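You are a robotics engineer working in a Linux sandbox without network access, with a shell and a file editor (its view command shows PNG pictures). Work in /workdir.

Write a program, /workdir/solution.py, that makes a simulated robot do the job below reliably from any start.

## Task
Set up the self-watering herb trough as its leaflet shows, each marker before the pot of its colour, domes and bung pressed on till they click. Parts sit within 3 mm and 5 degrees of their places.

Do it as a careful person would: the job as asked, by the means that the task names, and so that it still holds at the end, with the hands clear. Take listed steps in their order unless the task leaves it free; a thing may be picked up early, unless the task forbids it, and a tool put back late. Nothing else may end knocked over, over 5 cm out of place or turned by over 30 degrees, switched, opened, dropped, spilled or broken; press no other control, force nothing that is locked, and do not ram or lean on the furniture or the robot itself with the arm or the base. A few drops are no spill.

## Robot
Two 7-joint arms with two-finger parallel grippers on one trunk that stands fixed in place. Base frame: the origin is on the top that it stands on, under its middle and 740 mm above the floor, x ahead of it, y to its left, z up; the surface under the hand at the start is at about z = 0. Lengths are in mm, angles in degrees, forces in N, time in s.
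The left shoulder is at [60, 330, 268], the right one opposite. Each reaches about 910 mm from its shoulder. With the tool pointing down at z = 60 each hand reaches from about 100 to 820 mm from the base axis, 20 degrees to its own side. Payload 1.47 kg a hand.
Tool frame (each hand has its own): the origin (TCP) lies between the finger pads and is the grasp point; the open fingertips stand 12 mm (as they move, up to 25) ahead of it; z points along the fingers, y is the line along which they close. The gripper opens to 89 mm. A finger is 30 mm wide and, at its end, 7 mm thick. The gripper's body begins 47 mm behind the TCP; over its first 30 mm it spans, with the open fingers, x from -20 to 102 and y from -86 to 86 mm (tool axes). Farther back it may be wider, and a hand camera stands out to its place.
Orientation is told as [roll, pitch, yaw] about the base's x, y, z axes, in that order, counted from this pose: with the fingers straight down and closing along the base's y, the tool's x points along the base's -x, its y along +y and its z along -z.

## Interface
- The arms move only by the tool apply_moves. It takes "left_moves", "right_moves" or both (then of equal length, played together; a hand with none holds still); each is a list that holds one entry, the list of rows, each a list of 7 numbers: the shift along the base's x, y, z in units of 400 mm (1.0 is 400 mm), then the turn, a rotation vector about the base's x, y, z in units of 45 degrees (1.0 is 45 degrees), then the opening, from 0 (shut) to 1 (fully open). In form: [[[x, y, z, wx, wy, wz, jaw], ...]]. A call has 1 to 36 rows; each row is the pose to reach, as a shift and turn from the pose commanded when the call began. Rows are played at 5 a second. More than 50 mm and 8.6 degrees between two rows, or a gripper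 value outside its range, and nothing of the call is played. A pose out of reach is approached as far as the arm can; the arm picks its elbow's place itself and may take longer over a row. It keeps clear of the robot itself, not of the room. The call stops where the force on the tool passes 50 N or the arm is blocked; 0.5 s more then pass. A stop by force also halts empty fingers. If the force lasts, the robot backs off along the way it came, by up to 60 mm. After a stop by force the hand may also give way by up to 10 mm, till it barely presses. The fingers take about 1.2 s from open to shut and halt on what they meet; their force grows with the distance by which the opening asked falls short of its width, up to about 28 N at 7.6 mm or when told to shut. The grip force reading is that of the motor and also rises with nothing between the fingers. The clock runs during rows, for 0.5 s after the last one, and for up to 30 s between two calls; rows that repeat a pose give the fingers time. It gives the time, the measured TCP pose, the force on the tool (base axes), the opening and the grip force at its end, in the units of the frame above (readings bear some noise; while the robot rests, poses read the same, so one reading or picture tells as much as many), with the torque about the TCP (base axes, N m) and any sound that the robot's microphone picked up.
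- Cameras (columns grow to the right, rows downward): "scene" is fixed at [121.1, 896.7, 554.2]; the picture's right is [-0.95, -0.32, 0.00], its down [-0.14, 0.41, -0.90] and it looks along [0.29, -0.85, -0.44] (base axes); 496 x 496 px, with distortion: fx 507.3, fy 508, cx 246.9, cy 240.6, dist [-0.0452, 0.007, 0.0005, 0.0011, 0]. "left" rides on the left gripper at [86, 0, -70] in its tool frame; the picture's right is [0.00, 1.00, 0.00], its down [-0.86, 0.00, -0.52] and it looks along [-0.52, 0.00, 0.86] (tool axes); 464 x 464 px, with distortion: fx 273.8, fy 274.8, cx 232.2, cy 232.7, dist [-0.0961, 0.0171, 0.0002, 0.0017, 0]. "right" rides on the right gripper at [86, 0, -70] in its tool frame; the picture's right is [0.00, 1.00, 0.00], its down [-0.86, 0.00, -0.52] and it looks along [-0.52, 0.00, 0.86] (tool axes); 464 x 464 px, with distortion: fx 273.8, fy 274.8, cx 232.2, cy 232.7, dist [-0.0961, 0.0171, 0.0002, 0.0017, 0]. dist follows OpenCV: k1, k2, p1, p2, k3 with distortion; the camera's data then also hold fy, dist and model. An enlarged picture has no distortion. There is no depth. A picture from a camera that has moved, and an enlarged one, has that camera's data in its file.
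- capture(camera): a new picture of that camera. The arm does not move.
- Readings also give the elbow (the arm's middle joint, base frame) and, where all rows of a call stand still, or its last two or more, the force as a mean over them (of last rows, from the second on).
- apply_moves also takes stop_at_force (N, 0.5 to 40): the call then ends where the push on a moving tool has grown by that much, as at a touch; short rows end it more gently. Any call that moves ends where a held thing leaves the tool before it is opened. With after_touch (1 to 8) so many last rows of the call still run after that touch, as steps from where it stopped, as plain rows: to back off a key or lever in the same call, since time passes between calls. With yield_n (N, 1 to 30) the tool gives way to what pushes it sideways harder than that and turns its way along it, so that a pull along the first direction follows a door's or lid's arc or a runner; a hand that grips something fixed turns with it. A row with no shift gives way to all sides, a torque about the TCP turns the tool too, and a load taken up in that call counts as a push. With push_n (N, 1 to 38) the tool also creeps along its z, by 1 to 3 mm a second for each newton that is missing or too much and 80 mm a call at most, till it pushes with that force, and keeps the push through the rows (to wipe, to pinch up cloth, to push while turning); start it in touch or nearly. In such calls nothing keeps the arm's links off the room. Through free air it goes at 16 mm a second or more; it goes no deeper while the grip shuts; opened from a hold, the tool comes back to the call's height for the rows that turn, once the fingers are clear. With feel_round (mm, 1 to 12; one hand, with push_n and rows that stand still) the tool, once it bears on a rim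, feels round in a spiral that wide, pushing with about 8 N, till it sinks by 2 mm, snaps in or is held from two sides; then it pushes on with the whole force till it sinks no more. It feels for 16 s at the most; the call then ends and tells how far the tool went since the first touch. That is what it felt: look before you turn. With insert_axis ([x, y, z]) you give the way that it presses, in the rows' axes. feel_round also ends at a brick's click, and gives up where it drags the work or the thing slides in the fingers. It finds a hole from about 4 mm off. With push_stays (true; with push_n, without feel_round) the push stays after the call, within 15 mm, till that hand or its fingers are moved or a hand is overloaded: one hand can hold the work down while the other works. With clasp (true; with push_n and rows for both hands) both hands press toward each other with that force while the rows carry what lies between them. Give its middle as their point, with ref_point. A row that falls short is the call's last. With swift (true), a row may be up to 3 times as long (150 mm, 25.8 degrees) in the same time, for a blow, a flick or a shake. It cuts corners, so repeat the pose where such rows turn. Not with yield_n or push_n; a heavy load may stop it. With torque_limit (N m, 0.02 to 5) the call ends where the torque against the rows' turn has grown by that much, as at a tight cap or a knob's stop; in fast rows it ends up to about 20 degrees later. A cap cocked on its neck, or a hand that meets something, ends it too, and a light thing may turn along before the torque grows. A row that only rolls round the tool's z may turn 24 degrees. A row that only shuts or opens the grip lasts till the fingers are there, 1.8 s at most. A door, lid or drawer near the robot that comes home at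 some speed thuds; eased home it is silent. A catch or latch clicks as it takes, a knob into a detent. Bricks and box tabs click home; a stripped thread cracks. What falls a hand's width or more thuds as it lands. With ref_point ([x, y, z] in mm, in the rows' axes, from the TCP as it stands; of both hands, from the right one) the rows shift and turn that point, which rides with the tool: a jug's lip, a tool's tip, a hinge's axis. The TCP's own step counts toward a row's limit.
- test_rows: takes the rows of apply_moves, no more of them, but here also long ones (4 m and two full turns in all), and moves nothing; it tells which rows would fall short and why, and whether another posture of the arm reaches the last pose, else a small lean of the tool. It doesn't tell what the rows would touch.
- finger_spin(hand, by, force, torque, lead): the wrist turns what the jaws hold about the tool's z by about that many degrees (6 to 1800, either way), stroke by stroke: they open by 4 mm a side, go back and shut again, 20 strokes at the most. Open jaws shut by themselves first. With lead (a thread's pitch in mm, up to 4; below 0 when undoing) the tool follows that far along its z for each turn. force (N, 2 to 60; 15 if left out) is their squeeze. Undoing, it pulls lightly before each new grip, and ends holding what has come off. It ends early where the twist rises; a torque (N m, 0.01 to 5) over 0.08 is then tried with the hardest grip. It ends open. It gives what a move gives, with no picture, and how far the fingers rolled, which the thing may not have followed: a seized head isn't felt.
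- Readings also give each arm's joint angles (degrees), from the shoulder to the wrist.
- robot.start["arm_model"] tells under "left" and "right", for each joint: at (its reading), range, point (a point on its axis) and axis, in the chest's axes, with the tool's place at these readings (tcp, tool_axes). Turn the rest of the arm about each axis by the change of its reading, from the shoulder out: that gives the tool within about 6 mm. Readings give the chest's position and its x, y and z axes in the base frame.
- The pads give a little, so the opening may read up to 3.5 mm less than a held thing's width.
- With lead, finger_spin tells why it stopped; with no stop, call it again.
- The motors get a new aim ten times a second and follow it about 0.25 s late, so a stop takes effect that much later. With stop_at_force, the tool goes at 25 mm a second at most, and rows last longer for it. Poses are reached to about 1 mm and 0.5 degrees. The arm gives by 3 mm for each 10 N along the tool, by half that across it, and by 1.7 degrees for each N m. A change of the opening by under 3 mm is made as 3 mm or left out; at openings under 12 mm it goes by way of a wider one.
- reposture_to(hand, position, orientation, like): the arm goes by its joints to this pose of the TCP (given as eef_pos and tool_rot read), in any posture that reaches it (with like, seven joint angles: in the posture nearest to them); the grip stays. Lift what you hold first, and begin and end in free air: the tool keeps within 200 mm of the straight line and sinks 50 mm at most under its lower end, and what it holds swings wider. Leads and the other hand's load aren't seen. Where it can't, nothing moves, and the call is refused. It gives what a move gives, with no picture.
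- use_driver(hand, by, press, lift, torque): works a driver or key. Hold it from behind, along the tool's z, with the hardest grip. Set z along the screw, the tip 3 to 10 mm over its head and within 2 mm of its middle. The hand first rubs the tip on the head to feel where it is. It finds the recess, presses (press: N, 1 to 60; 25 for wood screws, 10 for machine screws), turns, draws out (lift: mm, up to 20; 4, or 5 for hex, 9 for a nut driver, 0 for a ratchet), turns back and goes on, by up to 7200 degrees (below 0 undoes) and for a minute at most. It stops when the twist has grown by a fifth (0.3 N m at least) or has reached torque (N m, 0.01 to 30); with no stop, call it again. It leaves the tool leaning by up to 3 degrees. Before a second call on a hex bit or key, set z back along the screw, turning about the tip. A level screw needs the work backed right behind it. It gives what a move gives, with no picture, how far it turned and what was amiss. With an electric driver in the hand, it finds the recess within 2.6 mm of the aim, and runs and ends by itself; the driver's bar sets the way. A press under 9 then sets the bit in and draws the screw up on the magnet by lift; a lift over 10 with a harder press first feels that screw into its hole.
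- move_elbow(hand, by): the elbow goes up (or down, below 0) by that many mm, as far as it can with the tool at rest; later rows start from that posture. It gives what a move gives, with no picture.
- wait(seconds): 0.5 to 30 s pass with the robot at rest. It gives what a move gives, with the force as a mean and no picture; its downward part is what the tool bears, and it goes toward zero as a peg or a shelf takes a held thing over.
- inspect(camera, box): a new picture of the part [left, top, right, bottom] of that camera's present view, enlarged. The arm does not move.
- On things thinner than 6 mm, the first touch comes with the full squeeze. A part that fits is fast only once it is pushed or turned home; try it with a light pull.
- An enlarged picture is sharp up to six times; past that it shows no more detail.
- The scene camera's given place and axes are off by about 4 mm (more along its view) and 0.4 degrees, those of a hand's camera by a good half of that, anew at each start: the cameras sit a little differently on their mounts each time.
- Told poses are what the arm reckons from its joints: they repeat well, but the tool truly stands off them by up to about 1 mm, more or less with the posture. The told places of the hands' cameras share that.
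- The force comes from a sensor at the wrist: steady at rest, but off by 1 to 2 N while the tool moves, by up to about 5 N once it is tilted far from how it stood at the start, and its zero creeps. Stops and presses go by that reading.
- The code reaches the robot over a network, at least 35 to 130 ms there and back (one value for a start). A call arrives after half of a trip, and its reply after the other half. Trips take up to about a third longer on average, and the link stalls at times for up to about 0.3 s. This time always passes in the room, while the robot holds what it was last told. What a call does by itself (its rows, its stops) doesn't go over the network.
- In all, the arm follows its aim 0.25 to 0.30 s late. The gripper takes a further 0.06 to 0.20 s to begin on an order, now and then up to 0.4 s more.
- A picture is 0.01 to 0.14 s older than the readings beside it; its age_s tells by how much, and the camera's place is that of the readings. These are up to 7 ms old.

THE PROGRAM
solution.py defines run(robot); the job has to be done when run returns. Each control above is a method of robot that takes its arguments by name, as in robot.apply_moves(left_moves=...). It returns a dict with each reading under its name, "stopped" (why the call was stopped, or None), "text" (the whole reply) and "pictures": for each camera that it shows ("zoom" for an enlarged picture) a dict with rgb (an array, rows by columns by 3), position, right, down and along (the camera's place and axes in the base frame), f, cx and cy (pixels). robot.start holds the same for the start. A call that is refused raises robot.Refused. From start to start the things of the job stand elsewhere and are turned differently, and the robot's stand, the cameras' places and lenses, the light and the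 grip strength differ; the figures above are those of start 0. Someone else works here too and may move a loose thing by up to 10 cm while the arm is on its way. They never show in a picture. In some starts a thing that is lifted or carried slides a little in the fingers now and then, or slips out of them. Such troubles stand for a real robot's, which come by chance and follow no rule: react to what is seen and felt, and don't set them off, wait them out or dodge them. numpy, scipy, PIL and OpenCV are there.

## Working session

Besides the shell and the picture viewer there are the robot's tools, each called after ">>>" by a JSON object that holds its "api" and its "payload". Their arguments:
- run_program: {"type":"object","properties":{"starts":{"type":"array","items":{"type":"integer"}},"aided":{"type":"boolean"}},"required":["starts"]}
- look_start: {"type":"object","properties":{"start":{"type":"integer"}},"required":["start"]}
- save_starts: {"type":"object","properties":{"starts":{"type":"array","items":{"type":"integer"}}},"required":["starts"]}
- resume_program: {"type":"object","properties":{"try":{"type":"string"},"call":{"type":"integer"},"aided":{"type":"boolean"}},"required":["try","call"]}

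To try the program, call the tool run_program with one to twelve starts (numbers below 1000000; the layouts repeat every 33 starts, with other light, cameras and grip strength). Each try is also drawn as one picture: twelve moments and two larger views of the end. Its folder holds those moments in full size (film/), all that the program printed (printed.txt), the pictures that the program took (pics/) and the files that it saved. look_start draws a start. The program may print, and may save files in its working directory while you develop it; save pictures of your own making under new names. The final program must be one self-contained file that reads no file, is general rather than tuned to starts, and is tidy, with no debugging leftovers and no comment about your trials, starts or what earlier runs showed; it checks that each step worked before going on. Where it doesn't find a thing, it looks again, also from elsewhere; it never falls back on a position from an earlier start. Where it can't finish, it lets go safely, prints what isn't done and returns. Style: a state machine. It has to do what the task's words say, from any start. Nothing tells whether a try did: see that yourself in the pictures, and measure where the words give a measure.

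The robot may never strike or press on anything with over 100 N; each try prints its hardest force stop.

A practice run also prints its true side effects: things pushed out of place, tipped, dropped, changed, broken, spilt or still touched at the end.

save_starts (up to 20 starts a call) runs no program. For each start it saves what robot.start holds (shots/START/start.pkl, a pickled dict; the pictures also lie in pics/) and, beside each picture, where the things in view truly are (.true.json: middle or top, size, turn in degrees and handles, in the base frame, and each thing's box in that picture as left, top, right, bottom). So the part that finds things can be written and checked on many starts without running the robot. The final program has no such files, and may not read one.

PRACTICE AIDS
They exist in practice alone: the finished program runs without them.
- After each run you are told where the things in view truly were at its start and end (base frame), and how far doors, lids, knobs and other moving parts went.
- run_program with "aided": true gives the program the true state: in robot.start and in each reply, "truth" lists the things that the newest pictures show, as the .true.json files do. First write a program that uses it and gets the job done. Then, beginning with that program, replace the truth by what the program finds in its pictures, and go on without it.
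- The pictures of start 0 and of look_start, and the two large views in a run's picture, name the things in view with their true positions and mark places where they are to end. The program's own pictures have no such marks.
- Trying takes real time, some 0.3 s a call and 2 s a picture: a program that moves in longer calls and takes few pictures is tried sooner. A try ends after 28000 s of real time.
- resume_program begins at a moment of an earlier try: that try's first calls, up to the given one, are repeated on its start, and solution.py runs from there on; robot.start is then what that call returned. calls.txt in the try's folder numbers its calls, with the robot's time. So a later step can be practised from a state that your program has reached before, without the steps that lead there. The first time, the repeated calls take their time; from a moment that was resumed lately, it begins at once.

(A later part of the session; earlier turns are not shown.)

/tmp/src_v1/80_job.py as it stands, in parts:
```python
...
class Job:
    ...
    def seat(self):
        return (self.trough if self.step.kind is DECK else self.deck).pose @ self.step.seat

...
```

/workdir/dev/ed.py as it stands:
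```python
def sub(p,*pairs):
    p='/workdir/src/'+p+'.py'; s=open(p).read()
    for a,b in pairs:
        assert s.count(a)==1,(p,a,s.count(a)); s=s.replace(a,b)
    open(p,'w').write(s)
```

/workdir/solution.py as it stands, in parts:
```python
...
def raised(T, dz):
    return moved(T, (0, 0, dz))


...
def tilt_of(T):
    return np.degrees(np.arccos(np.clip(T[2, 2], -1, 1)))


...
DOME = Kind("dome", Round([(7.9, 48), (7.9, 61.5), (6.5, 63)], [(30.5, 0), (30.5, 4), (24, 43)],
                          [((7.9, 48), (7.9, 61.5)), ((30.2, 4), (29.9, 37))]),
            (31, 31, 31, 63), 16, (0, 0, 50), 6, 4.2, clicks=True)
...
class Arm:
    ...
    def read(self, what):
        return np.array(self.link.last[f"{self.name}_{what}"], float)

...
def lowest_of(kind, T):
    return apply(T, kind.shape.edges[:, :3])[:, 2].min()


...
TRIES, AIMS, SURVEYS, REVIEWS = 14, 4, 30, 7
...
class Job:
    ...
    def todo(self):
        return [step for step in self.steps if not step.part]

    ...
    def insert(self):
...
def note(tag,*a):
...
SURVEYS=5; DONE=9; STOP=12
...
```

```bash
cd /workdir; cat src/60_plan.py
```

```text
# ---------------------------------------------------------------- room and grasps
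# An obstacle is an upright prism: (pose, (half length, half width, corner radius, height)).

CAMERA_BOX, BODY_BOX = ((64, -20, -95), (102, 20, -47)), ((-42, -64, -150), (64, 64, -80))
WRIST_BOX = ((-36, -36, -290), (36, 36, -170))
BEYOND_TABLE = standing(1282, 0), (500, 2000, 0, 1000)


@functools.cache
def hand_points(opening):
    """Points all over the hand, its camera and the wrist."""
    points = [box_points(low, high, 5 if low[2] > -5 else 8 if high[2] > -10 else 14)
              for low, high in finger_boxes(opening)]
    return np.vstack(points + [box_points(*CAMERA_BOX, 14), box_points(*BODY_BOX, 26),
                               box_points(*WRIST_BOX, 40)])


def part_points(kind):
    a, b, _, height = kind.size
    return box_points((-a, -b, 0), (a, b, height), 30)


def lowest_of(kind, T):
    return apply(T, kind.shape.edges[:, :3])[:, 2].min()


def post(xy, radius, height):
    return standing(*xy), (radius, radius, radius, height)


def prism_over(points):
    (x, y), (length, width), yaw = cv2.minAreaRect(points[:, :2].astype(np.float32))
    return standing(x, y, 0, yaw), (length / 2, width / 2, 0, points[:, 2].max())


def footprint(part):
    if part.askew:
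        return prism_over(apply(part.pose, np.r_[part.kind.shape.edges[:, :3], [2 * part.kind.middle]]))
    return part.pose, part.kind.size


def prisms_of(part):
    T = part.pose
    if part.kind is TROUGH:
        return ([(T, (154, 61, 5, LEDGE + PLATE - 1))]
                + [(T @ standing(0, y), (154, 4.1, 0, RIM)) for y in (-56.9, 56.9)]
                + [(T @ standing(x, 0), (4.1, 61, 0, RIM)) for x in (-149.9, 149.9)])
    if part.kind is POT and not part.askew:
        return [(T, (30, 30, 30, 53)), (T, (23, 23, 23, 76))]
    return [footprint(part)]


def deck_prisms(T):
    """The collars and sockets on the deck."""
    return ([(T @ standing(x, MARKER_ROW), (11, 6, 2, 20)) for x in STATIONS]
            + [(T @ standing(x, POT_ROW, 0, yaw) @ standing(25.8, 0), (1.3, 8, 0, 18))
               for x in STATIONS for yaw in range(0, 360, 36)])


def hand_prisms(arm):
    boxes = finger_boxes(arm.read("opening")) + [BODY_BOX, WRIST_BOX]
    return [prism_over(apply(arm.tool, box_points(*box, 400))) for box in boxes]


def fixed_prisms(part, found):
    """What stays on the table: the leaflet, as a flight of steps, and the blocks that parts stand in."""
    T = part.pose
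    if part.kind is LEAFLET:
        return [(T @ standing(0, 8.5 * k), (210, 97 - 8.5 * k, 0, 33.2 * (k + 1))) for k in range(8)]
    if part.kind is MARKER:
        return [(T, (42, 20, 0, 17))]
    if part.kind in STICKS:
        row = [(p.pose - T)[:3, 3] for p in found if p.kind in STICKS and 0 < gap(p.pose, T) < 160]
        return [(standing(*T[:3, 3], heading(max(row, key=norm))), (26, 21, 0, 17)) if row
                else (T, (30, 30, 30, 17))]
    return []


class Room:
    def __init__(self, prisms):
        self.middle = np.array([T[:2, 3] for T, _ in prisms])[:, None]
        self.axes = np.array([rotvec((0, 0, yaw_of(T)))[:2, :2] for T, _ in prisms])
        sizes = np.array([size for _, size in prisms], float)
        self.core, self.corner = (sizes[:, :2] - sizes[:, 2:3])[:, None], sizes[:, 2:3]
        self.top = sizes[:, 3:] + np.array([[T[2, 3]] for T, _ in prisms])

    def crowding(self, points, easy, hard):
        """How hard the points are pressed for room."""
        beside = norm(np.maximum(np.abs((points[:, :2] - self.middle) @ self.axes) - self.core, 0))
        beside, above = beside - self.corner, points[:, 2] - self.top
        free = np.where((beside > 0) & (above > 0), np.hypot(beside, above), np.maximum(beside, above))
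        return float(ramp(free.min(1), easy, hard).sum())


def best_route(arm, room, end, load):
    """The lowest and most direct way to the pose for the hand and its load (points in the tool's frame)."""
    start, routes, points = arm.asked, [], np.vstack([hand_points(arm.jaw), load])
    low, overhang = min(start[2, 3], end[2, 3]), load[norm(load[:, :2]) > 85]

    def cost_at(T):
        by_shoulder = ramp(norm(apply(T, overhang) - arm.shoulder), 170, 135).max(initial=0)
        return room.crowding(apply(T, points), 30, 1) + by_shoulder + 0.3 * arm.strain(T)

    for extra, rise, pull in sorted((rise + pull, rise, pull) for rise in range(0, 320, 35)
                                    for pull in (0, 80, 180)):
        way = arm.route(start, end, low + rise, pull)
        routes.append((max(cost_at(T) for T in way if T[2, 3] > low + rise - 1) + extra / 800, way))
        if min(cost for cost, _ in routes) <= extra / 800 + 0.02:
            break
    return min(routes, key=lambda route: route[0])[1]


def tips_at(point, facing, lean, opening):
    """The tool's pose with its fingertips at the point; facing is the side that the camera is on."""
    turn = rotvec((0, 0, facing)) @ rotvec((0, lean, 0)) @ DOWN
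    return pose(point - turn[:, 2] * fingertip(opening), turn)


@dataclass(eq=False)
class Plan:
    cost: float
    arm: Arm
    part: Part
    grasp: np.ndarray        # the tool's pose in the part's frame
    width: float             # between the pads
    spread: float            # the opening with which the hand comes to the part
    lean: float              # of the tool against the part's axis
    seat: np.ndarray = None  # where the part goes, and how it is turned there
    hands_over: bool = False

    @property
    def way(self):
        return self.arm, self.width, round(self.lean / 5), round(self.grasp[2, 3] / 3)

    @property
    def rescue(self):
        """Whether the part is only picked up, to be handed over or laid aside."""
        return self.seat is None

    @property
    def edge_on(self):
        """Whether the hand's camera sees no more than the edge of the part that it holds."""
        return self.width < 5

    def short_by(self, distance):
        """The tool's pose on its way to the grasp."""
        T = self.part.pose @ self.grasp
        return moved(T, distance * (-T[:3, 2] if self.rescue else self.part.pose[:3, 2]))


def grips_on(kind):
    """Ways to hold a part: width, place of the fingertips, sides for the camera, and a cost."""
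    if kind is MARKER:
        return [(kind.width, kind.hold, (0, 180), 0), (46, (0, 0, 29), (90, 270), 12)]
    return [(kind.width, kind.hold, range(0, 360, 15), 0)]


def plans_for(arm, here, there, part, base, seat):
    """For each grip and lean the best way to bring the part to a seat in the base's frame."""
    kind, plans = part.kind, []
    leans = (0, 10, 20, -12) + ((-6, 15, 25, 30, -18, -25) if kind is MARKER else ())

    def cost(room, T, points, rise):
        radius, _, swing = arm.polar(T)
        strain = max(arm.strain(T), arm.strain(raised(T, rise))) + radius / 1500 + abs(swing) / 2000
        slant = max(180 - tilt_of(T) - 30, 0) / 15
        return strain + slant ** 2 + (room.crowding(apply(T, points), 14, 0.3) if strain < 50 else 0)

    for width, hold, facings, price in grips_on(kind):
        taking, leaving = hand_points(width + 16), hand_points(max(width + 8, 13))
        for lean in leans:
            tips = np.array(hold) + UP * 12 * abs(np.sin(np.radians(lean)))
            grasps = {f: tips_at(tips, f, lean, width) for f in facings}
            take = {f: cost(here, part.pose @ G, taking, 70) for f, G in grasps.items()}
            leave = {f: cost(there, base @ seat @ G, leaving, kind.travel + 60) for f, G in grasps.items()}
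            total, a, b = min((take[a] + leave[b], a, b) for a in facings for b in facings
                              if (b - a) % (kind.period or 15) == 0)
            plans.append(Plan(total + price + (lean / 20) ** 2, arm, part, grasps[a], width, width + 16, lean,
                              seat @ standing(0, 0, 0, b - a)))
    return plans


# How a fallen part may be pinched: the part's axis along which the fingers close (ACROSS: any but z),
# the width and the height there, how far the fingertips go past, and whether its top stays free.
X, Y, Z, ACROSS = range(4)
PINCHES = {
    DECK: [],
    WICK: [(ACROSS, 14, z, 5, True) for z in (20, 8, -4)] + [(Z, 67, 33.5, 5, False)],
    FLOAT: [(ACROSS, 12, z, 4.5, True) for z in (28, 12, -4)],
    BUNG: [(ACROSS, 24, -8.5, 8, True), (ACROSS, 32, 15, 7, False), (Z, 22, 11, 7, False)],
    POT: [(ACROSS, 49.5, 10, 10, True), (ACROSS, 60, 43, 10, False)],
    MARKER: [(X, 12, 9, 3.5, True), (X, 46, 37, 3.5, False), (Z, 48, 24, 3.5, False), (Y, 2.8, 37, 2, False)],
    DOME: [(ACROSS, 60, 15, 10, True), (ACROSS, 16, 62, 6, False)],
}


def end_for_end(kind):
    return pose(2 * kind.middle, DOWN)


def righted(kind, T):
    """A stick is alike at both ends, so its pose can always point up."""
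    return T @ end_for_end(kind) if kind in STICKS and T[2, 2] < 0 else T


def pinches_on(arm, part):
    """All the pinches from about above, priced without regard to reach and room."""
    kind = part.kind
    ends = [part.pose] + [part.pose @ end_for_end(kind)] * (kind in STICKS)
    for T, (rank, (axis, width, height, depth, by_foot)) in itertools.product(ends, enumerate(PINCHES[kind])):
        lines = ([T[:3, :3] @ rotvec((0, 0, heading(T[2]) + turn))[:, 1] for turn in range(0, 360, 12)]
                 if axis == ACROSS else [T[:3, axis], -T[:3, axis]])
        for y, pitch in itertools.product([y for y in lines if abs(y[2]) < 0.65], range(-40, 41, 10)):
            z = rotvec(y * pitch) @ unit(y * y[2] - UP)
            x = np.cross(y, z)
            lean = heading((-z @ T[:3, 2], -x @ T[:3, 2]))
            hands_over = by_foot and 77 < lean < 113
            price = rank + 10 * (1 + z[2]) + (((lean - 90) / 25) ** 2 if hands_over else 9)
            for slide, less, play in itertools.product((0,) if by_foot else (0, -10, 10), (0, 2.5), (11, 6)):
                tcp = apply(T, UP * height) + slide * x + (depth - less - fingertip(width)) * z
                yield Plan(price + abs(slide) / 5 + less + (11 - play) / 2, arm, part,
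                           inv(part.pose) @ pose(tcp, np.c_[x, y, z]), width, width + play, lean, None, hands_over)


def plans_to_rescue(arm, room, part):
    """The best few ways to pick up a fallen part; held by its foot, it can be handed over upright."""
    best = {}
    for plan in sorted(pinches_on(arm, part), key=lambda plan: plan.cost):
        if sum(other.cost < plan.cost for other in best.values()) >= 6:
            break
        T = plan.short_by(0)
        plan.cost += max(arm.strain(T), arm.strain(plan.short_by(65)))
        if plan.cost < 100:
            plan.cost += 9 * room.crowding(apply(T, hand_points(plan.spread) - 3.5 * UP), 7, -1.5)
            best[plan.way] = min(plan, best.get(plan.way, plan), key=lambda plan: plan.cost)
    return list(best.values())


def way_out(room, plan):
    """The direction in which a fallen part is lifted: up, or aslant from under something."""
    points = np.vstack([apply(plan.short_by(0), hand_points(plan.width)),
                        apply(plan.part.pose, part_points(plan.part.kind))])
    ways = [UP] + [rotvec((0, 0, turn)) @ unit(np.array([1, 0, 1])) for turn in range(0, 360, 30)]
    return min(ways, key=lambda way: sum(room.crowding(points + d * way, 4, 0.3) for d in (10, 25)) - 9 * way[2])


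def handing_poses(plan):
    """The tool's pose in which the part stands upright in the air, and the one it comes from."""
    spot, facing = np.array([290, -10 * plan.arm.side, 330]), 45 * plan.arm.side
    return (tips_at(spot, facing, min(plan.lean, 95), plan.width),
            tips_at(spot + 230 * rotvec((0, 0, facing))[:, 0], facing, 0, plan.width))


def corner_first(T):
    """The deck's way into the trough: a corner dips in and finds the walls, then the rest follows."""
    tipped = moved(T, turn=T[:3, :3] @ (-7, -2.5, 0), pivot=(-145, 52, 0))
    inward = T[:3, :3] @ (1, -1, 0)
    return [moved(S, aside * inward + height * UP)
            for S, aside, height in ((tipped, 3, 19), (tipped, 3, 6), (tipped, -1.8, 6), (T, -1.8, 5))]


def plan_rest(arm, room, plan, held, home):
    """Where to put the held part down: where it stood, else on a free stretch of the table."""
    kind, hand, options = plan.part.kind, hand_points(plan.width + 8), []
    ground = np.vstack([ring(0, 0, 10, radius, 12)[:, :3] for radius in (20, 45, 70)])
    spots = [standing(*arm.lookout(radius, bearing, 0)[:2, 3]) for radius in (260, 340, 420)
             for bearing in range(-60, 31, 15)]
    spots = sorted(((20 + room.crowding(apply(T, ground), 60, 0.3), T) for T in spots), key=lambda s: s[0])[:3]
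    attitudes = [(0, np.eye(4))]
    if plan.rescue:
        turned = [pose(rot=rotvec(plan.short_by(0)[:3, 1] * turn) @ plan.part.pose[:3, :3]) @ pose(-kind.middle)
                  for turn in range(-80, 81, 20)]
        attitudes = [(((tilt_of(T) - (120 if kind is DOME else 90)) / 20) ** 2, raised(T, -lowest_of(kind, T))) for T in turned]
    else:
        spots.append((0, home))
    for (cost, spot), (price, attitude), yaw in itertools.product(spots, attitudes, range(0, 360, kind.period or 45)):
        T = spot @ standing(0, 0, 0, yaw) @ attitude
        tool = T @ inv(held)
        cost += price + arm.strain(tool) + 5 * (1 + tool[2, 2])
        options.append((cost + room.crowding(apply(tool, hand - 3.5 * UP), 14, 0.3), T))
    return min(options, key=lambda option: option[0])[1]


def viewpoint(point, facing, height):
    """The tool's pose with its camera that far above the point and a little to one side."""
    side = rotvec((0, 0, facing))
    return pose(point + side @ (0.36 * height - MOUNT[0, 3], 0, height + MOUNT[2, 3]), side @ DOWN)


def plan_study(rooms, point, height):
    """The cost, the arm and three poses from which it sees the point from all round."""
    points, options = hand_points(0), []
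    for arm, more, turn, swing in itertools.product(rooms, (0, 50, 110), range(-120, 121, 20), (95, 55, 30)):
        facing = heading(point - arm.shoulder) + turn
        poses = [viewpoint(point, facing + side * swing, height + more) for side in (-1, 0, 1)]
        cost = sum(arm.strain(T) + rooms[arm].crowding(apply(T, points), 25, 8) for T in poses)
        cost += more / 50 + abs(turn) / 200 - swing / 10 + gap(pose(point), pose(arm.shoulder)) / 2000
        options.append((cost, arm, poses))
    return min(options, key=lambda option: option[0])


def plan_press(rooms, top, at_hand):
    """Chooses the arm and the pose in which its shut fingertips rest on the point."""
    points, options = hand_points(0), []
    for arm, lean, facing in itertools.product(rooms, (0, 10, -10), range(0, 360, 15)):
        T = tips_at(top, facing, lean, 0)
        cost = (max(arm.strain(T), arm.strain(raised(T, 50))) + abs(lean) / 4 + (arm is not at_hand)
                + rooms[arm].crowding(apply(T, points), 14, 0.3) + abs(arm.polar(T)[2]) / 500)
        options.append((cost, arm, T))
    return min(options, key=lambda option: option[0])[1:]
```

```bash
cd /workdir; cat src/70_find.py src/75_fit.py; grep -n "note(" src/*.py | cut -c1-120
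```

```text
# ---------------------------------------------------------------- finding things on the table

TABLE = ((-60, -820), (760, 820))
TONE_AXES = np.array([[1 / 3, 1 / 3, 1 / 3], [1, -1, 0], [0.5, 0.5, -1]], np.float32)

# Log colours against the table's wood (lightness, red over green, yellow over blue), and spreads.
TONES = {
    "wood": ((0.0, 0.0, 0.0), (0.7, 0.07, 0.11)),
    "trough": ((-0.05, -0.26, -0.48), (0.6, 0.11, 0.13)),
    "deck": ((0.1, -0.17, -0.37), (0.5, 0.07, 0.09)),
    "leaflet": ((0.25, -0.12, -0.23), (0.5, 0.07, 0.10)),
    "wick": ((0.58, -0.16, -0.33), (0.35, 0.12, 0.15)),
    "float": ((-0.35, 0.8, 0.3), (0.6, 0.45, 0.35)),
    "bung": ((-0.8, -0.16, -0.35), (0.35, 0.11, 0.15)),
    "dome": ((-0.15, -0.56, -0.19), (0.45, 0.25, 0.16)),
    "glass": ((0.15, -0.19, -0.24), (0.35, 0.07, 0.08)),
    "basil": ((-0.3, 0.42, 0.42), (0.6, 0.27, 0.30)),
    "mint": ((-0.3, -0.75, -0.55), (0.6, 0.45, 0.28)),
    "thyme": ((-0.05, -0.01, 0.72), (0.62, 0.19, 0.47)),
    "bright basil": ((0.25, 0.25, 0.35), (0.3, 0.14, 0.2)),
    "bright thyme": ((0.37, -0.14, 0.28), (0.3, 0.11, 0.2)),
}


def circle(radius, z):
    return ring(0, 0, z, radius, 4)[:, :3]


def border(length, width, z):
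    return frame(0, 0, z, length, width, 0, 8)[:, :3]


def stripe(xs, z):
    return [on_leaflet(x, z) for x in xs]


# Points of each kind that show its colour, and points round it that don't.
PATTERNS = {
    "trough": (border(298, 112, RIM), border(330, 144, RIM)),
    "deck": (border(274, 88, PLATE), border(310, 124, PLATE)),
    "leaflet": (sum((stripe(range(-195, 196, 15), z) for z in (20, 70, 120)), []),
                stripe(range(-195, 196, 30), -20)
                + sum((stripe((-255, -240, -225, 225, 240, 255), z) for z in (20, 70, 120)), [])),
    "wick": (circle(2.5, 70), circle(17, 70)),
    "float": (np.vstack([circle(2, 87), circle(2, 70), circle(2, 47)]), circle(17, 87)),
    "bung": (circle(9, 20), circle(24, 20)),
    "dome": (circle(3, 58), circle(17, 58)),
    "pot": (circle(27.5, 47), np.vstack([circle(12, 47), circle(44, 47)])),
    "marker": (line((-21, 0, 47), (21, 0, 47))[:, :3], border(72, 44, 47)),
}


def tones_of(view):
    return np.log(view.rgb.astype(np.float32) + 5) @ TONE_AXES.T


def wood_in(view):
    """The tone of the table's wood in a wide view."""
    spots = box_points((60, -620, 0), (600, 620, 0), 12)
    seen = sample(tones_of(view), view.project(spots[view.shows(spots)])[None])[0]
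    warmth = seen[:, 1] + seen[:, 2]
    return np.median(seen[np.abs(warmth - np.percentile(warmth, 75)) < 0.07], 0)


def likeness(tones, tone):
    """How like the named tone these are, up to 1."""
    middle, spread = np.array(TONES[tone], np.float32)
    return 1 / (1 + (((tones - middle) / spread) ** 2).sum(-1) ** 3)


def peaks_of(scores, span, least):
    peaks = np.argwhere((scores >= cv2.dilate(scores, np.ones((span, span)))) & (scores > least))
    return sorted(map(tuple, peaks), key=lambda peak: -scores[peak])


class Chart:
    """The colours that several views show on level planes over the table."""

    def __init__(self, views, feet):
        self.views, self.cache = views, {}
        self.tones = [tones_of(view) - wood_in(view) for view in views]
        self.clear = [self.clear_of(view) for view in views]
        self.table = self.table_top(feet)

    @staticmethod
    def clear_of(view):
        """Where the hand doesn't hide the table."""
        pixels = np.dstack(np.meshgrid(*(np.arange(1.5, n, 4) for n in view.size)))
        clear = view.shows(view.on_level(pixels, 0), 1).reshape(pixels.shape[:2])
        clear = cv2.erode(clear.astype(np.float32), np.ones((3, 3)), borderValue=0)
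        return cv2.resize(clear, tuple(view.size.tolist()))

    def table_top(self, feet):
        """A mask of the table: all within the largest stretch of wood but the robot's feet."""
        wood = cv2.erode((self.evidence("wood", 0, 6) > 0.4).astype(np.uint8), np.ones((2, 2)))
        outlines, _ = cv2.findContours(wood, cv2.RETR_EXTERNAL, cv2.CHAIN_APPROX_SIMPLE)
        top = np.zeros(wood.shape, np.float32)
        cv2.fillConvexPoly(top, cv2.convexHull(max(outlines, key=cv2.contourArea)), 1)
        for foot in feet:
            cv2.circle(top, ((foot - TABLE[0]) / 6).round().astype(int)[::-1].tolist(), 17, 0, -1)
        return top

    def evidence(self, tone, z, cell):
        """For each cell of the plane at that height, how far the views agree that it has the tone."""
        if (tone, z, cell) not in self.cache:
            x, y = np.meshgrid(*(np.arange(a, b, cell) for a, b in zip(*TABLE)), indexing="ij")
            points, total, count = np.dstack([x, y, np.full(x.shape, z)]), 0, 0.06
            for view, tones, clear in zip(self.views, self.tones, self.clear):
                uv = view.project(points)
                steep = np.maximum(unit(view.eye - points)[..., 2] - 0.55, 0)
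                weight = steep * sample(clear, uv) * ((uv > 0) & (uv < view.size - 1)).all(-1)
                total, count = total + weight * likeness(sample(tones, uv), tone), count + weight
            self.cache[tone, z, cell] = (total / count).astype(np.float32)
        return self.cache[tone, z, cell]

    def candidates(self, kind, tone):
        """The poses in which the kind's pattern matches best, with their scores."""
        inside, outside = (np.array(points, float) for points in PATTERNS[kind.name])
        points = np.vstack([inside, outside])
        weights = np.r_[np.full(len(inside), 1 / len(inside)), np.full(len(outside), -1 / len(outside))]
        cell, turn = (6, 3) if kind.size[0] > 100 else (3, 12)
        half = int(norm(points[:, :2]).max() / cell) + 1
        levels = {z: self.evidence(tone, z, cell) for z in set(points[:, 2])}
        table = cv2.resize(self.table, levels[points[0, 2]].shape[::-1])
        yaws, scores = np.arange(0, kind.period or 1, turn), []
        for yaw in yaws:
            i, j = (apply(standing(0, 0, 0, yaw), points)[:, :2].T / cell).round().astype(int) + half
            score = 0
            for z, evidence in levels.items():
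                kernel = np.zeros((2 * half + 1,) * 2, np.float32)
                np.add.at(kernel, (i, j), weights * (points[:, 2] == z))
                score = score + cv2.filter2D(evidence * table, -1, kernel, borderType=cv2.BORDER_CONSTANT)
            scores.append(score)
        best, which = np.max(scores, 0), np.argmax(scores, 0)
        peaks = peaks_of(best, 11, 0.1)
        foot = IN_HOLDER if kind in IN_BLOCKS else 0
        return [(standing(*(TABLE[0] + cell * np.array(p)), foot, yaws[which[p]]), best[p]) for p in peaks]

    def patches(self, tone, radius, earlier):
        """The middles of patches of that tone and about that size, at any height, new ones first."""
        scores = []
        for z in range(5, 95, 14):
            now = self.evidence(tone, z, 3)
            new = now - 0.6 * np.minimum(now, earlier.evidence(tone, z, 3))
            scores.append(cv2.GaussianBlur(new, (0, 0), radius / 5) - cv2.GaussianBlur(new, (0, 0), radius / 1.5))
        best = np.max(scores, 0) * cv2.resize(self.table, scores[0].shape[::-1])
        return [TABLE[0] + 3 * np.array(peak) for peak in peaks_of(best, 25, 0.04)]

    def confirm(self, kind, T):
        """Fits the kind's outline near the pose; returns the pose and how well the edges agree."""
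        body = apply(T, part_points(kind))
        worth = [v.shows(body).mean() * (unit(v.eye - T[:3, 3])[2] - 0.5) for v in self.views]
        views = [self.views[k] for k in np.argsort(worth)[::-1][:4] if worth[k] > 0.4 * max(worth)]
        if not views:
            return T, 0.0
        turns = (0, 180) if kind is DECK else (0,)
        turns = [t + d for t in turns for d in ((-2, 0, 2) if kind.period else (0,))]
        big = kind.size[0] > 100
        T, _ = search(views, kind.shape, [moved(T, turn=(0, 0, t)) for t in turns],
                      15 if big else 4, 3 if big else 2)
        T, _ = refine(views, kind.shape, T, (4, 4, 0, 0, 0, 4 if kind.period else 0), (4, 3, 2))
        return T, match(views, kind.shape, T, 2)

    def find(self, kind, herb, count, taken, ghosts=()):
        """Up to count things of the kind, clear of those already found and of earlier mistakes."""
        ranked = []
        free = ((T, colour) for T, colour in self.candidates(kind, herb or kind.name)
                if not any(overlap(Part(kind, T), other) for other in taken)
                and (kind is not LEAFLET or T[:2, 1] @ unit(T[:2, 3]) > 0.5))
        for T, colour in itertools.islice(free, 3 * count + 3):
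            T, edges = self.confirm(kind, T)
            note("candidate", kind, herb, T, colour, edges)
            if edges > 0.15 and colour * edges > 0.07 and all(gap(T, G) > 40 for G in ghosts):
                ranked.append((colour * edges, Part(kind, T, herb)))
        found = []
        for _, part in sorted(ranked, key=lambda entry: -entry[0]):
            if not any(overlap(part, other) for other in found):
                found.append(part)
        return found[:count]


def overlap(a, b):
    """Whether the middle of one thing lies on the other."""
    return any((np.abs(apply(inv(T), S[:3, 3])[:2]) < np.array(size[:2]) + 8).all()
               for (T, size), (S, _) in itertools.permutations([footprint(a), footprint(b)]))


# ---------------------------------------------------------------- how a part stands or sits

ROCKER = (0, 0, 6)    # a marker rocks about this point in its slot
LEAN_WHEN_SET, LEAN_AT_END = 2.8, 3.5


def fit_standing(view, part, reach, pivot=(0, 0, 0)):
    """Measures a part that stands about where it is thought to; None if it isn't there."""
    kind, axes = part.kind, part.pose[:3, :3]
    tilt, turns = 1.0 if kind in IN_BLOCKS else 0.2, bool(kind.period or part.askew)
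    loose = (3, 3, 0.8, 4 if kind is MARKER else tilt, tilt, 3 * turns)
    if part.askew:
        axes, pivot, loose = np.eye(3), kind.middle, (3, 3, 0.8, 1, 1, 3)
    starts = [moved(part.pose, turn=UP * k * reach / 5, pivot=pivot) for k in (0, -1, 1, -2, 2)[:1 + 4 * turns]]
    T, _ = search([view], kind.shape, starts, reach, max(1.0, reach / 12))
    T, share = refine([view], kind.shape, T, loose, prior=part.pose, axes=axes, pivot=pivot)
    score = match([view], kind.shape, T)
    note("sight", kind, [view], T, part.pose, score, share)
    return T if share > 0.43 + reach / 200 and score > 0.35 else None


def fit_deck(views, level):
    """The deck's pose, where an end or a side of it may lie on the trough's rim."""
    axes, rise = level[:3, :3], UP * (RIM - LEDGE) / 2
    starts = [level] + [moved(level, rise, axes @ turn)
                        for turn in ((0, 2.6, 0), (0, -2.6, 0), (7, 0, 0), (-7, 0, 0))]
    T, _ = search(views, DECK.shape, starts, 6, 1)
    return refine(views, DECK.shape, T, (3, 3, 2, 1, 1, 3))[0]


def fit_lean(views, home):
    """The pose of a marker that stands in its slot and may lean."""
    axes = home[:3, :3]
    starts = [moved(home, turn=axes[:, 0] * lean, pivot=ROCKER) for lean in np.arange(-9, 9.1, 0.75)]
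    T, _ = search(views, MARKER.shape, starts, 1.5, 0.75, [axes[:, 0]])
    return refine(views, MARKER.shape, T, (0.7, 0.1, 0.15, 4, 0.5, 1.5), (0.8, 0.6, 0.5), axes=axes,
                  pivot=ROCKER)[0]


def near_seat(kind, T, home):
    off = apply(inv(home) @ T, kind.hold) - kind.hold
    return norm(off[:2]) < 4 and off[2] < kind.proud


def sits_well(kind, T, home, lean=LEAN_WHEN_SET):
    return (near_seat(kind, T, home) and tilt_of(inv(home) @ T) < (1.2 if kind is DECK else lean)
            and (not kind.period or abs(wrap(yaw_of(T) - yaw_of(home), kind.period)) < 5))


# ---------------------------------------------------------------- how a fallen part lies

TILTS = {WICK: (0, 45, 75, 90), FLOAT: (0, 45, 75, 90), BUNG: (0, 25, 90, 155, 180), POT: (0, 25, 55, 79, 100),
         MARKER: (0, 22, 45, 68, 90, 112, 135, 160, 180), DOME: (0, 25, 60, 90, 113, 133, 160)}
LEAST_SCORES = {DECK: 0.55, WICK: 0.7, FLOAT: 0.4, BUNG: 0.55, POT: 0.45, MARKER: 0.55, DOME: 0.3}

# Points that show a part's colour however it lies.
CORES = {kind: line((0, 0, low), (0, 0, high), (high - low) / 7)[:, :3] for kind, low, high in
         ((WICK, 3, 64), (FLOAT, 3, 82), (BUNG, 6, 18), (DOME, 50, 60))}
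CORES.update({POT: circle(27.5, 44)[::4], DECK: border(274, 88, PLATE)[::8],
              MARKER: np.vstack([box_points((-19, 0, 29), (19, 0, 45), 19), box_points(4 * UP, 22 * UP, 6)])})


def ways_to_lie(kind, yaw):
    """Sets of like turns in which the part may have come to rest; a deck keeps about its yaw."""
    if kind is DECK:
        return [[rotvec((0, 0, yaw + turn)) @ rotvec((roll, pitch, 0))
                 for turn in range(-24, 25, 6) for pitch in (0, -10, 10)] for roll in (0, -22, 22, -45, 45)]
    return [[rotvec((0, 0, turn)) @ rotvec((tilt, 0, 0)) @ rotvec((0, 0, roll))
             for turn in range(0, 360 if tilt % 180 else 1, 10) for roll in range(0, kind.period or 1, 30 if tilt else 10)]
            for tilt in TILTS[kind]]


def fit_freely(views, kind, T):
    """Fits a pose that may be off by some millimetres and some ten degrees, in any way."""
    for step in (2.4, 2.4, 1.2, 1.2):
        angle = step * (1.25 if kind is DECK else 2.5)
        starts = [moved(T, turn=t, pivot=kind.middle) for t in angle * np.r_[[0 * UP], np.eye(3), -np.eye(3)]]
        T, _ = search(views, kind.shape, starts, 2 * step, step, np.diag([1, 1, 2]))
    return refine(views, kind.shape, T, (3, 3, 5, 5, 5, 5), pivot=kind.middle)[0]


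def clash(a, b):
    """Whether the first part would lie in the second."""
    if b.kind is DECK:
        x, y, z = apply(inv(b.pose), a.middle)
        return a.askew and abs(x) < 146 and abs(y) < 53 and z < PLATE + min(a.kind.size[1], 12) - 4
    along = np.linspace(0.3, 1.7, 8)[:, None] if a.kind is b.kind else np.ones((1, 1))
    A, B = (apply(p.pose, along * p.kind.middle) for p in (a, b))
    return norm(A[:, None] - B).min() < 0.55 * (a.kind.size[1] + b.kind.size[1]) + 2


def hue_in(view, wood, part):
    """How far each pixel has the part's colour; a wick tells from the deck only by being lighter."""
    tones, lighter = tones_of(view) - wood, 1
    if part.kind is WICK:
        light = cv2.blur(tones[..., 0], (5, 5))
        lighter = np.clip(cv2.morphologyEx(light, cv2.MORPH_TOPHAT, np.ones((41, 41))) / 0.25, 0, 1)
        tones[..., 0] = np.minimum(tones[..., 0], TONES["wick"][0][0])
    alike = np.max([likeness(tones, tone) for tone in TONES if tone.endswith(part.tone)], 0)
    return cv2.blur(alike * lighter, (7, 7))


def colour_spots(views, hues, lead):
    """The lead's place, and the two near it where all the views show the most of the part's colour."""
    spots, ticks = [lead.middle[:2]], np.arange(-96, 97, 4)
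    grid = np.dstack(np.meshgrid(ticks, ticks, [0], indexing="ij")).astype(float) + (*spots[0], 0)
    shown = np.max([np.prod([sample(hue, view.project(grid + z * UP)) for view, hue in zip(views, hues)], 0)
                    for z in range(2, 140, 6)], 0)
    for peak in peaks_of(cv2.GaussianBlur(shown, (0, 0), 2), 9, 0.02):
        if len(spots) < 3 and all(np.abs(grid[peak][:2] - spot).max() > 16 for spot in spots):
            spots.append(grid[peak][:2])
    return spots


def fits_near(views, screens, wood, lead):
    """The ways in which the views show a part lying near where the lead has it, best first."""
    kind, fits = lead.kind, []
    reach, step = (77, 7) if kind is DECK else (32, 4)
    shifts = box_points((-reach, -reach, 0), (reach, reach, 28 if kind is DECK else 44), step) * (1, 1, 3)
    screened = [view.behind(screens) for view in views]
    hues = [hue_in(view, wood, lead) for view in views]
    spots = [lead.middle[:2]] if kind is DECK else colour_spots(views, hues, lead)

    def colour(T, shifts):
        core = apply(T, CORES[kind]) + shifts[:, None]
        return np.mean([sample(hue, view.project(core)) for view, hue in zip(views, hues)], (0, 2))

    for spot, turns in itertools.product(spots, ways_to_lie(kind, yaw_of(lead.pose))):
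        rough = []
        for turn in turns:
            T = pose((*spot, 4), turn) @ pose(-kind.middle)
            hue = colour(T, shifts)
            likely = np.argsort(-hue)[:None if kind in (DOME, DECK) else 200]
            edges = sum(agreement(view, kind.shape, T, shifts[likely], step / 2.5, 64)[0] for view in views)
            scores = edges * (hue[likely] + (0.5 if kind is DOME else 0.1))
            rough.append((scores.max(), moved(T, shifts[likely[scores.argmax()]])))
        for _, T in sorted(rough, key=lambda entry: -entry[0])[:3]:
            T = fit_freely(screened, kind, T)
            shown = sum(len(view.trace(kind.shape, T)[0]) for view in screened)
            whole = sum(len(kind.shape.outline(apply(inv(T), view.eye))) for view in views)
            edges = match(screened, kind.shape, T) * min(1, 2.2 * shown / whole)
            hue, lowest = colour(T, np.zeros((1, 3)))[0], lowest_of(kind, T)
            note("fit", kind, T, edges, hue, lowest)
            score = edges * (0.5 + hue)
            if lowest > -4 and edges > 0.42 and score > LEAST_SCORES[kind] and (hue > 0.15 or kind is DOME):
                fits.append((score, righted(kind, raised(T, -lowest) if lowest < 2.5 else T)))
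    return [Part(kind, T, lead.herb, fallen=True) for _, T in sorted(fits, key=lambda fit: -fit[0])]
src/70_find.py:172:            note("candidate", kind, herb, T, colour, edges)
src/75_fit.py:18:    note("sight", kind, [view], T, part.pose, score, share)
src/75_fit.py:143:            note("fit", kind, T, edges, hue, lowest)
src/80_job.py:185:        note("in", (arm.tool @ self.held - T)[:3, 3])
src/80_job.py:191:            note("in", (arm.tool @ self.held - T)[:3, 3])
src/80_job.py:205:        note("slot", np.array(pushes))
src/80_job.py:244:        note("there", part.kind, score)
src/80_job.py:298:        note("slid", kind, views, slid, prior, slid_score, slid_share)
src/80_job.py:301:        note("held", kind, views, T, prior, score, share)
src/80_job.py:335:        note("off", apply(inv(home), apply(T, kind.hold)) - kind.hold, tilt_of(inv(home) @ T), kind, T
src/80_job.py:393:        note("stock", found, complete)
src/80_job.py:427:        note("study", lead, views, [part] if part else [])
src/80_job.py:474:                    note("survey", arm, self.views[-1])
src/80_job.py:599:        note("offered", kind, views, T, part.pose, match(views, kind.shape, T), 0)
```

```bash
cd /workdir; ls runs/046_start161 runs/046_start161/film | head -50; ls runs/046_start161/pics | tail -5; tail -3 runs/046_start161/calls.txt | cut -c1-200; grep -n "note" -A1 src/80_job.py | grep -v "note" | head -0; sed -n 1,60p dev/hooks.py | cut -c1-220
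```

```text
runs/046_start161:
calls.txt
film
film.png
log.pkl
log.txt
moves.pkl
ov_000.jpg
ov_001.jpg
ov_002.jpg
ov_003.jpg
ov_004.jpg
ov_005.jpg
ov_006.jpg
ov_007.jpg
ov_008.jpg
ov_009.jpg
ov_010.jpg
ov_011.jpg
ov_012.jpg
ov_013.jpg
ov_014.jpg
ov_015.jpg
ov_016.jpg
ov_017.jpg
ov_018.jpg
ov_019.jpg
ov_020.jpg
ov_021.jpg
ov_022.jpg
ov_023.jpg
ov_024.jpg
ov_025.jpg
ov_026.jpg
ov_027.jpg
ov_028.jpg
ov_029.jpg
ov_030.jpg
ov_031.jpg
ov_032.jpg
ov_033.jpg
ov_034.jpg
ov_035.jpg
ov_036.jpg
ov_037.jpg
ov_038.jpg
ov_039.jpg
ov_040.jpg
ov_041.jpg
ov_042.jpg
469_zoom.png
471_zoom.json
471_zoom.png
473_zoom.json
473_zoom.png
428 688.5 s inspect
429 693.5 s apply_moves
430 694.3 s reposture_to


# ======== dev hooks
import pickle, time, traceback
np.set_printoptions(precision=1,suppress=True,linewidth=220)
LOG=[]; MOVES=[]; OV=[]; TRUTH=[None]; JOB=[None]; TXT=[]; SUM=[]
def say(*a): TXT.append(' '.join(map(str,a)))
def _draw(v,items):
    im=np.ascontiguousarray(v.rgb[:,:,::-1]).copy()
    for sh,T,c in items:
        for u in v.trace(sh,T)[1]: cv2.circle(im,tuple(int(x) for x in u*8),5,c,-1,cv2.LINE_AA,3)
    return im
def _d(a,b): return f"{a[:3,3]-b[:3,3]} {turn_between(b,a)}"
KINDS_=[TROUGH,DECK,WICK,FLOAT,BUNG,POT,MARKER,DOME,LEAFLET]
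NAMES={'stoneware trough':TROUGH,'trough deck':DECK,'wick stick':WICK,'level float':FLOAT,'filler bung':BUNG,'seedling dome':DOME,'herb trough leaflet':LEAFLET}
def _kind(n): return NAMES.get(n) or (POT if n.endswith('seedling pot') else MARKER if n.endswith('marker') else None)
def _true(kind,T):
    kind=next(k for k in KINDS_ if k.name==kind.name)
    c=apply(T,(0,0,kind.size[3]/2)); tt=[t for t in TRUTH[0] or [] if _kind(t['name']) is kind]
    if not tt: return None,''
    t=min(tt,key=lambda t:norm(c-t['centre'])); return t,f" TRUE err {c-t['centre']} tilt {tilt_of(T):.1f}/{t['tilt']}"
SEEN=set(); LEAN={}
def note(tag,*a):
    if tag in('sight','held','slid','offered'):
        kind,views,T,guess,score,share=a; v=views[0]; t,e=_true(kind,T); j=JOB[0]
        if tag!='slid':
            im=_draw(v,[(kind.shape,T,(255,0,255))]); cv2.putText(im,f"{len(OV)} {tag} {kind.name} {score:.2f} {share:.2f}",(3,14),0,.5,(0,255,255),1)
            cv2.imwrite(f'ov_{len(OV):03d}.jpg',im); OV.append(0)
            LOG.append(dict(tag=tag,kind=kind.name,n=len(OV)-1,T=T,guess=guess,truth=t,tool=j.arm.tool,width=j.plan.width,views=[(v.picture,v.camera,[(next((k.name for k in KINDS_ if k.shape is s),None) or s.boxes,t) for
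        say(f"   {tag} {kind.name} #{len(OV)-1} at {T[:3,3]} d {_d(T,guess)} sc {score:.2f} sh {share:.2f}{e}")
        if tag=='held' and norm(apply(T,kind.hold)-apply(guess,kind.hold))>2.5: SUM.append(f"slide{norm(apply(T,kind.hold)-apply(guess,kind.hold)):.0f}/{norm(turn_between(T,guess)):.0f}")
    elif tag=='survey': LOG.append(dict(tag=tag,hand=a[0].name,pic=a[1].picture,camera=a[1].camera,tool=a[0].tool,truth=TRUTH[0]))
    elif tag=='candidate': pass
    elif tag=='fit':
        if a[2]>0.35: say(f"     fit {a[0].name} {apply(a[1],a[0].middle)} tilt {tilt_of(a[1]):.0f} e {a[2]:.2f} hue {a[3]:.2f} low {a[4]:.1f}")
    elif tag=='study':
        lead,views,found=a; im=np.hstack([cv2.resize(_draw(v,[(p.kind.shape,p.pose,(255,0,255)) for p in found[:1]]),(464,464)) for v in views])
        cv2.imwrite(f'ov_{len(OV):03d}.jpg',im); OV.append(0)
        LOG.append(dict(tag=tag,kind=lead.kind.name,herb=lead.herb,n=len(OV)-1,lead=lead.pose,found=[p.pose for p in found],truth=TRUTH[0],wood=JOB[0].arm.wood,views=[(v.picture,v.camera,[(s.boxes,t) for s,t in v.screens
        say(f"   study {lead.kind.name} #{len(OV)-1} near {lead.middle} ->",*[f"{p.middle} {_true(p.kind,p.pose)[1]} tilt {tilt_of(p.pose):.0f}" for p in found[:1]]); SUM.append('study'+('+' if found else '-'))
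    elif tag=='there':
        say(f"   there {a[0].name} {a[1]:.2f}")
        if a[1]<0.42: SUM.append(f"there-{a[0].name}{a[1]:.2f}")
    elif tag=='off':
        off,tilt,kind,T=a; t,e=_true(kind,T); say(f"   off {kind.name} {off} tilt {tilt:.1f}{e}")
        if kind is MARKER and (tilt>2 or (t and t['tilt']>2)): SUM.append(f"lean{tilt:.0f}/{t and t['tilt']}")
    elif tag=='stock': say('   stock',a[1],*[f"{p.herb}{p.kind.name}({p.pose[0,3]:.0f},{p.pose[1,3]:.0f},{yaw_of(p.pose):.0f})" for p in a[0]]); a[1] or SUM.append('incomplete')
    else: say('  ',tag,*[_d(x,np.eye(4)) if getattr(x,'shape',0)==(4,4) else x for x in a])
_play=Arm.play
def play(self,poses,settle=2,**o):
    poses=list(poses); s=self.tool; r=_play(self,poses,settle,**o); l=self.link.last
    MOVES.append((self.name,s,poses[-1],self.tool,o,r,self.read('ft_force'),self.read('moment'),self.read('joint angles')))
    extra=[x for x in l['text'].split('\n') if not x.startswith(('left_','right_','chest','clock','head pan','truth')) and 'joints allow' not in x and x.strip()]
    if 'feel_round' in o: SUM.append('feel')
    if r and not o and not (r=='fell short' and len(MOVES)>1 and 'push_n' in MOVES[-2][4]): SUM.append('['+r[:60]+']')
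    if VERBOSE or r or extra or o: say(f"     {self.name[0]} {l['clock']} n{len(poses)} {o or ''} err {_d(self.tool,poses[-1])} F {self.read('ft_force')} op {self.read('opening')} {self.read('gripper_force')}",*[x[:230] 
    return r
Arm.play=play
class Spy:
    def __init__(self,r): self.r=r
```

```bash
cd /workdir; cp -r src /tmp/src_v13; cat > /tmp/e.py <<'EOF'
import sys; sys.path.insert(0,"/workdir/dev")
from ed import sub
sub('10_geom',('import functools\n','''"""Sets up the self-watering herb trough in the order of its leaflet.

Deck, wicks, float, bung, pots, markers, domes: each part is found with the hands' cameras, measured
again in the fingers, lowered till it bears and looked at in its seat. The bung and the domes are
pressed till they click. A part that has been moved or has fallen is sought and picked up anew.
"""

import functools
'''))
sub('80_job',
('TRIES, AIMS, SURVEYS, REVIEWS = 14, 4, 30, 7','TRIES, AIMS, SURVEYS, REVIEWS, FAULTS = 14, 4, 30, 7, 4'),
('self.surveys = self.reviews = self.aims = self.clicks = 0','self.surveys = self.reviews = self.aims = self.clicks = self.faults = 0'),
('''        left = [str(step) for step in self.todo()]
        print("Not done: " + ", ".join(left) if left else "The herb trough is set up.")
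        return None
''','''        return None

    def after_fault(self, state):
        """The state that follows one which broke off."""
        self.faults += 1
        if state == self.finish:
            return None
        return self.survey if self.todo() and self.faults < FAULTS else self.finish
'''),
('''        except robot.Refused as refusal:
            print(f"The robot refused a call: {refusal}")
            state = None if state == job.finish else job.finish''','''        except Exception as fault:
            print(f"The state '{state.__name__}' broke off: {fault!r}")
            state = job.after_fault(state)
    left = ", ".join(str(step) for step in job.todo())
    print(f"Not done: {left}" if left else "The herb trough is set up.")'''),
)
sub('60_plan',
('''        attitudes = [(((tilt_of(T) - (120 if kind is DOME else 90)) / 20) ** 2, raised(T, -lowest_of(kind, T))) for T in turned]
''','''        at_rest = 120 if kind is DOME else 90
        attitudes = [(((tilt_of(T) - at_rest) / 20) ** 2, raised(T, -lowest_of(kind, T))) for T in turned]
'''),
('''    for (cost, spot), (price, attitude), yaw in itertools.product(spots, attitudes, range(0, 360, kind.period or 45)):
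''','''    yaws = range(0, 360, kind.period or 45)
    for (cost, spot), (price, attitude), yaw in itertools.product(spots, attitudes, yaws):
'''))
sub('75_fit',
('''             for turn in range(0, 360 if tilt % 180 else 1, 10) for roll in range(0, kind.period or 1, 30 if tilt else 10)]
''','''             for turn in range(0, 360 if tilt % 180 else 1, 10)
             for roll in range(0, kind.period or 1, 30 if tilt else 10)]
'''))
EOF
python /tmp/e.py
cat > dev/final.sh <<'EOF'
#!/bin/bash
# builds the tidy solution.py
cd /workdir; cat src/[0-9]*.py | grep -v '^ *note(' | sed -e :a -e '/^\n*$/{$d;N;ba' -e '}' > solution.py; python -m py_compile solution.py; cp solution.py final_solution.py
EOF
chmod +x dev/final.sh; dev/final.sh; grep -n "note(\|truth\|open(" solution.py; awk 'length>120{print FILENAME": "FNR": "length}' solution.py; wc -l solution.py; python -m pyflakes solution.py 2>&1 | head; python - <<'EOF'
import ast,builtins,collections
src=open('/workdir/solution.py').read(); t=ast.parse(src)
# unused locals, unused top-level names, unused methods/attrs
loads=collections.Counter(n.id for n in ast.walk(t) if isinstance(n,ast.Name) and isinstance(n.ctx,ast.Load))
attrs=collections.Counter(n.attr for n in ast.walk(t) if isinstance(n,ast.Attribute) and isinstance(n.ctx,ast.Load))
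for f in ast.walk(t):
    if isinstance(f,ast.FunctionDef):
        st={n.id for n in ast.walk(f) if isinstance(n,ast.Name) and isinstance(n.ctx,ast.Store)}|{a.arg for a in f.args.args}
        ld={n.id for n in ast.walk(f) if isinstance(n,ast.Name) and isinstance(n.ctx,ast.Load)}
        u=st-ld-{'_','self'}
        if u: print('unused local',f.name,u)
        if not loads[f.name] and not attrs[f.name] and not f.name.startswith('__'): print('unused fn',f.name)
for n in t.body:
    if isinstance(n,ast.Assign):
        for x in ast.walk(n):
            if isinstance(x,ast.Name) and isinstance(x.ctx,ast.Store) and not loads[x.id]: print('unused global',x.id)
for n in ast.walk(t):
    if isinstance(n,ast.Attribute) and isinstance(n.ctx,ast.Store) and not attrs[n.attr]: print('unused attr',n.attr)
stored={n.id for n in ast.walk(t) if isinstance(n,ast.Name) and isinstance(n.ctx,ast.Store)}|{a.arg for f in ast.walk(t) if isinstance(f,ast.arguments) for a in f.args+([f.vararg] if f.vararg else [])+([f.kwarg] if f.kwarg else [])}|{f.name for f in ast.walk(t) if isinstance(f,(ast.FunctionDef,ast.ClassDef))}
print('undefined',set(loads)-stored-set(dir(builtins)))
EOF
tail -32 solution.py
```

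```text
2126:        return self.survey if lower and self.reopen(lower) else self.choose
2128:    def reopen(self, step):
2140:            self.reopen(self.beneath(step))
2148:        amiss = [step for step in sorted(shown, key=lambda s: s.seat[0, 3]) if self.reopen(step)]
2180 solution.py
python3.13: No module named pyflakes
unused fn run
undefined {'fault', 'replace', 're', 'np', 'cv2', 'Counter', 'itertools', 'dataclass', 'Rotation', 'functools'}
        if not amiss or self.reviews >= REVIEWS:
            return self.finish
        return self.choose

    def finish(self):
        if self.giving:
            self.withdraw()
        if self.held is not None:
            self.set_down()
        for arm in sorted(self.arms, key=lambda arm: arm is not self.arm):
            self.park(arm)
        return None

    def after_fault(self, state):
        """The state that follows one which broke off."""
        self.faults += 1
        if state == self.finish:
            return None
        return self.survey if self.todo() and self.faults < FAULTS else self.finish


def run(robot):
    job = Job(robot)
    state = job.begin
    while state:
        try:
            state = state()
        except Exception as fault:
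            print(f"The state '{state.__name__}' broke off: {fault!r}")
            state = job.after_fault(state)
    left = ", ".join(str(step) for step in job.todo())
    print(f"Not done: {left}" if left else "The herb trough is set up.")
```

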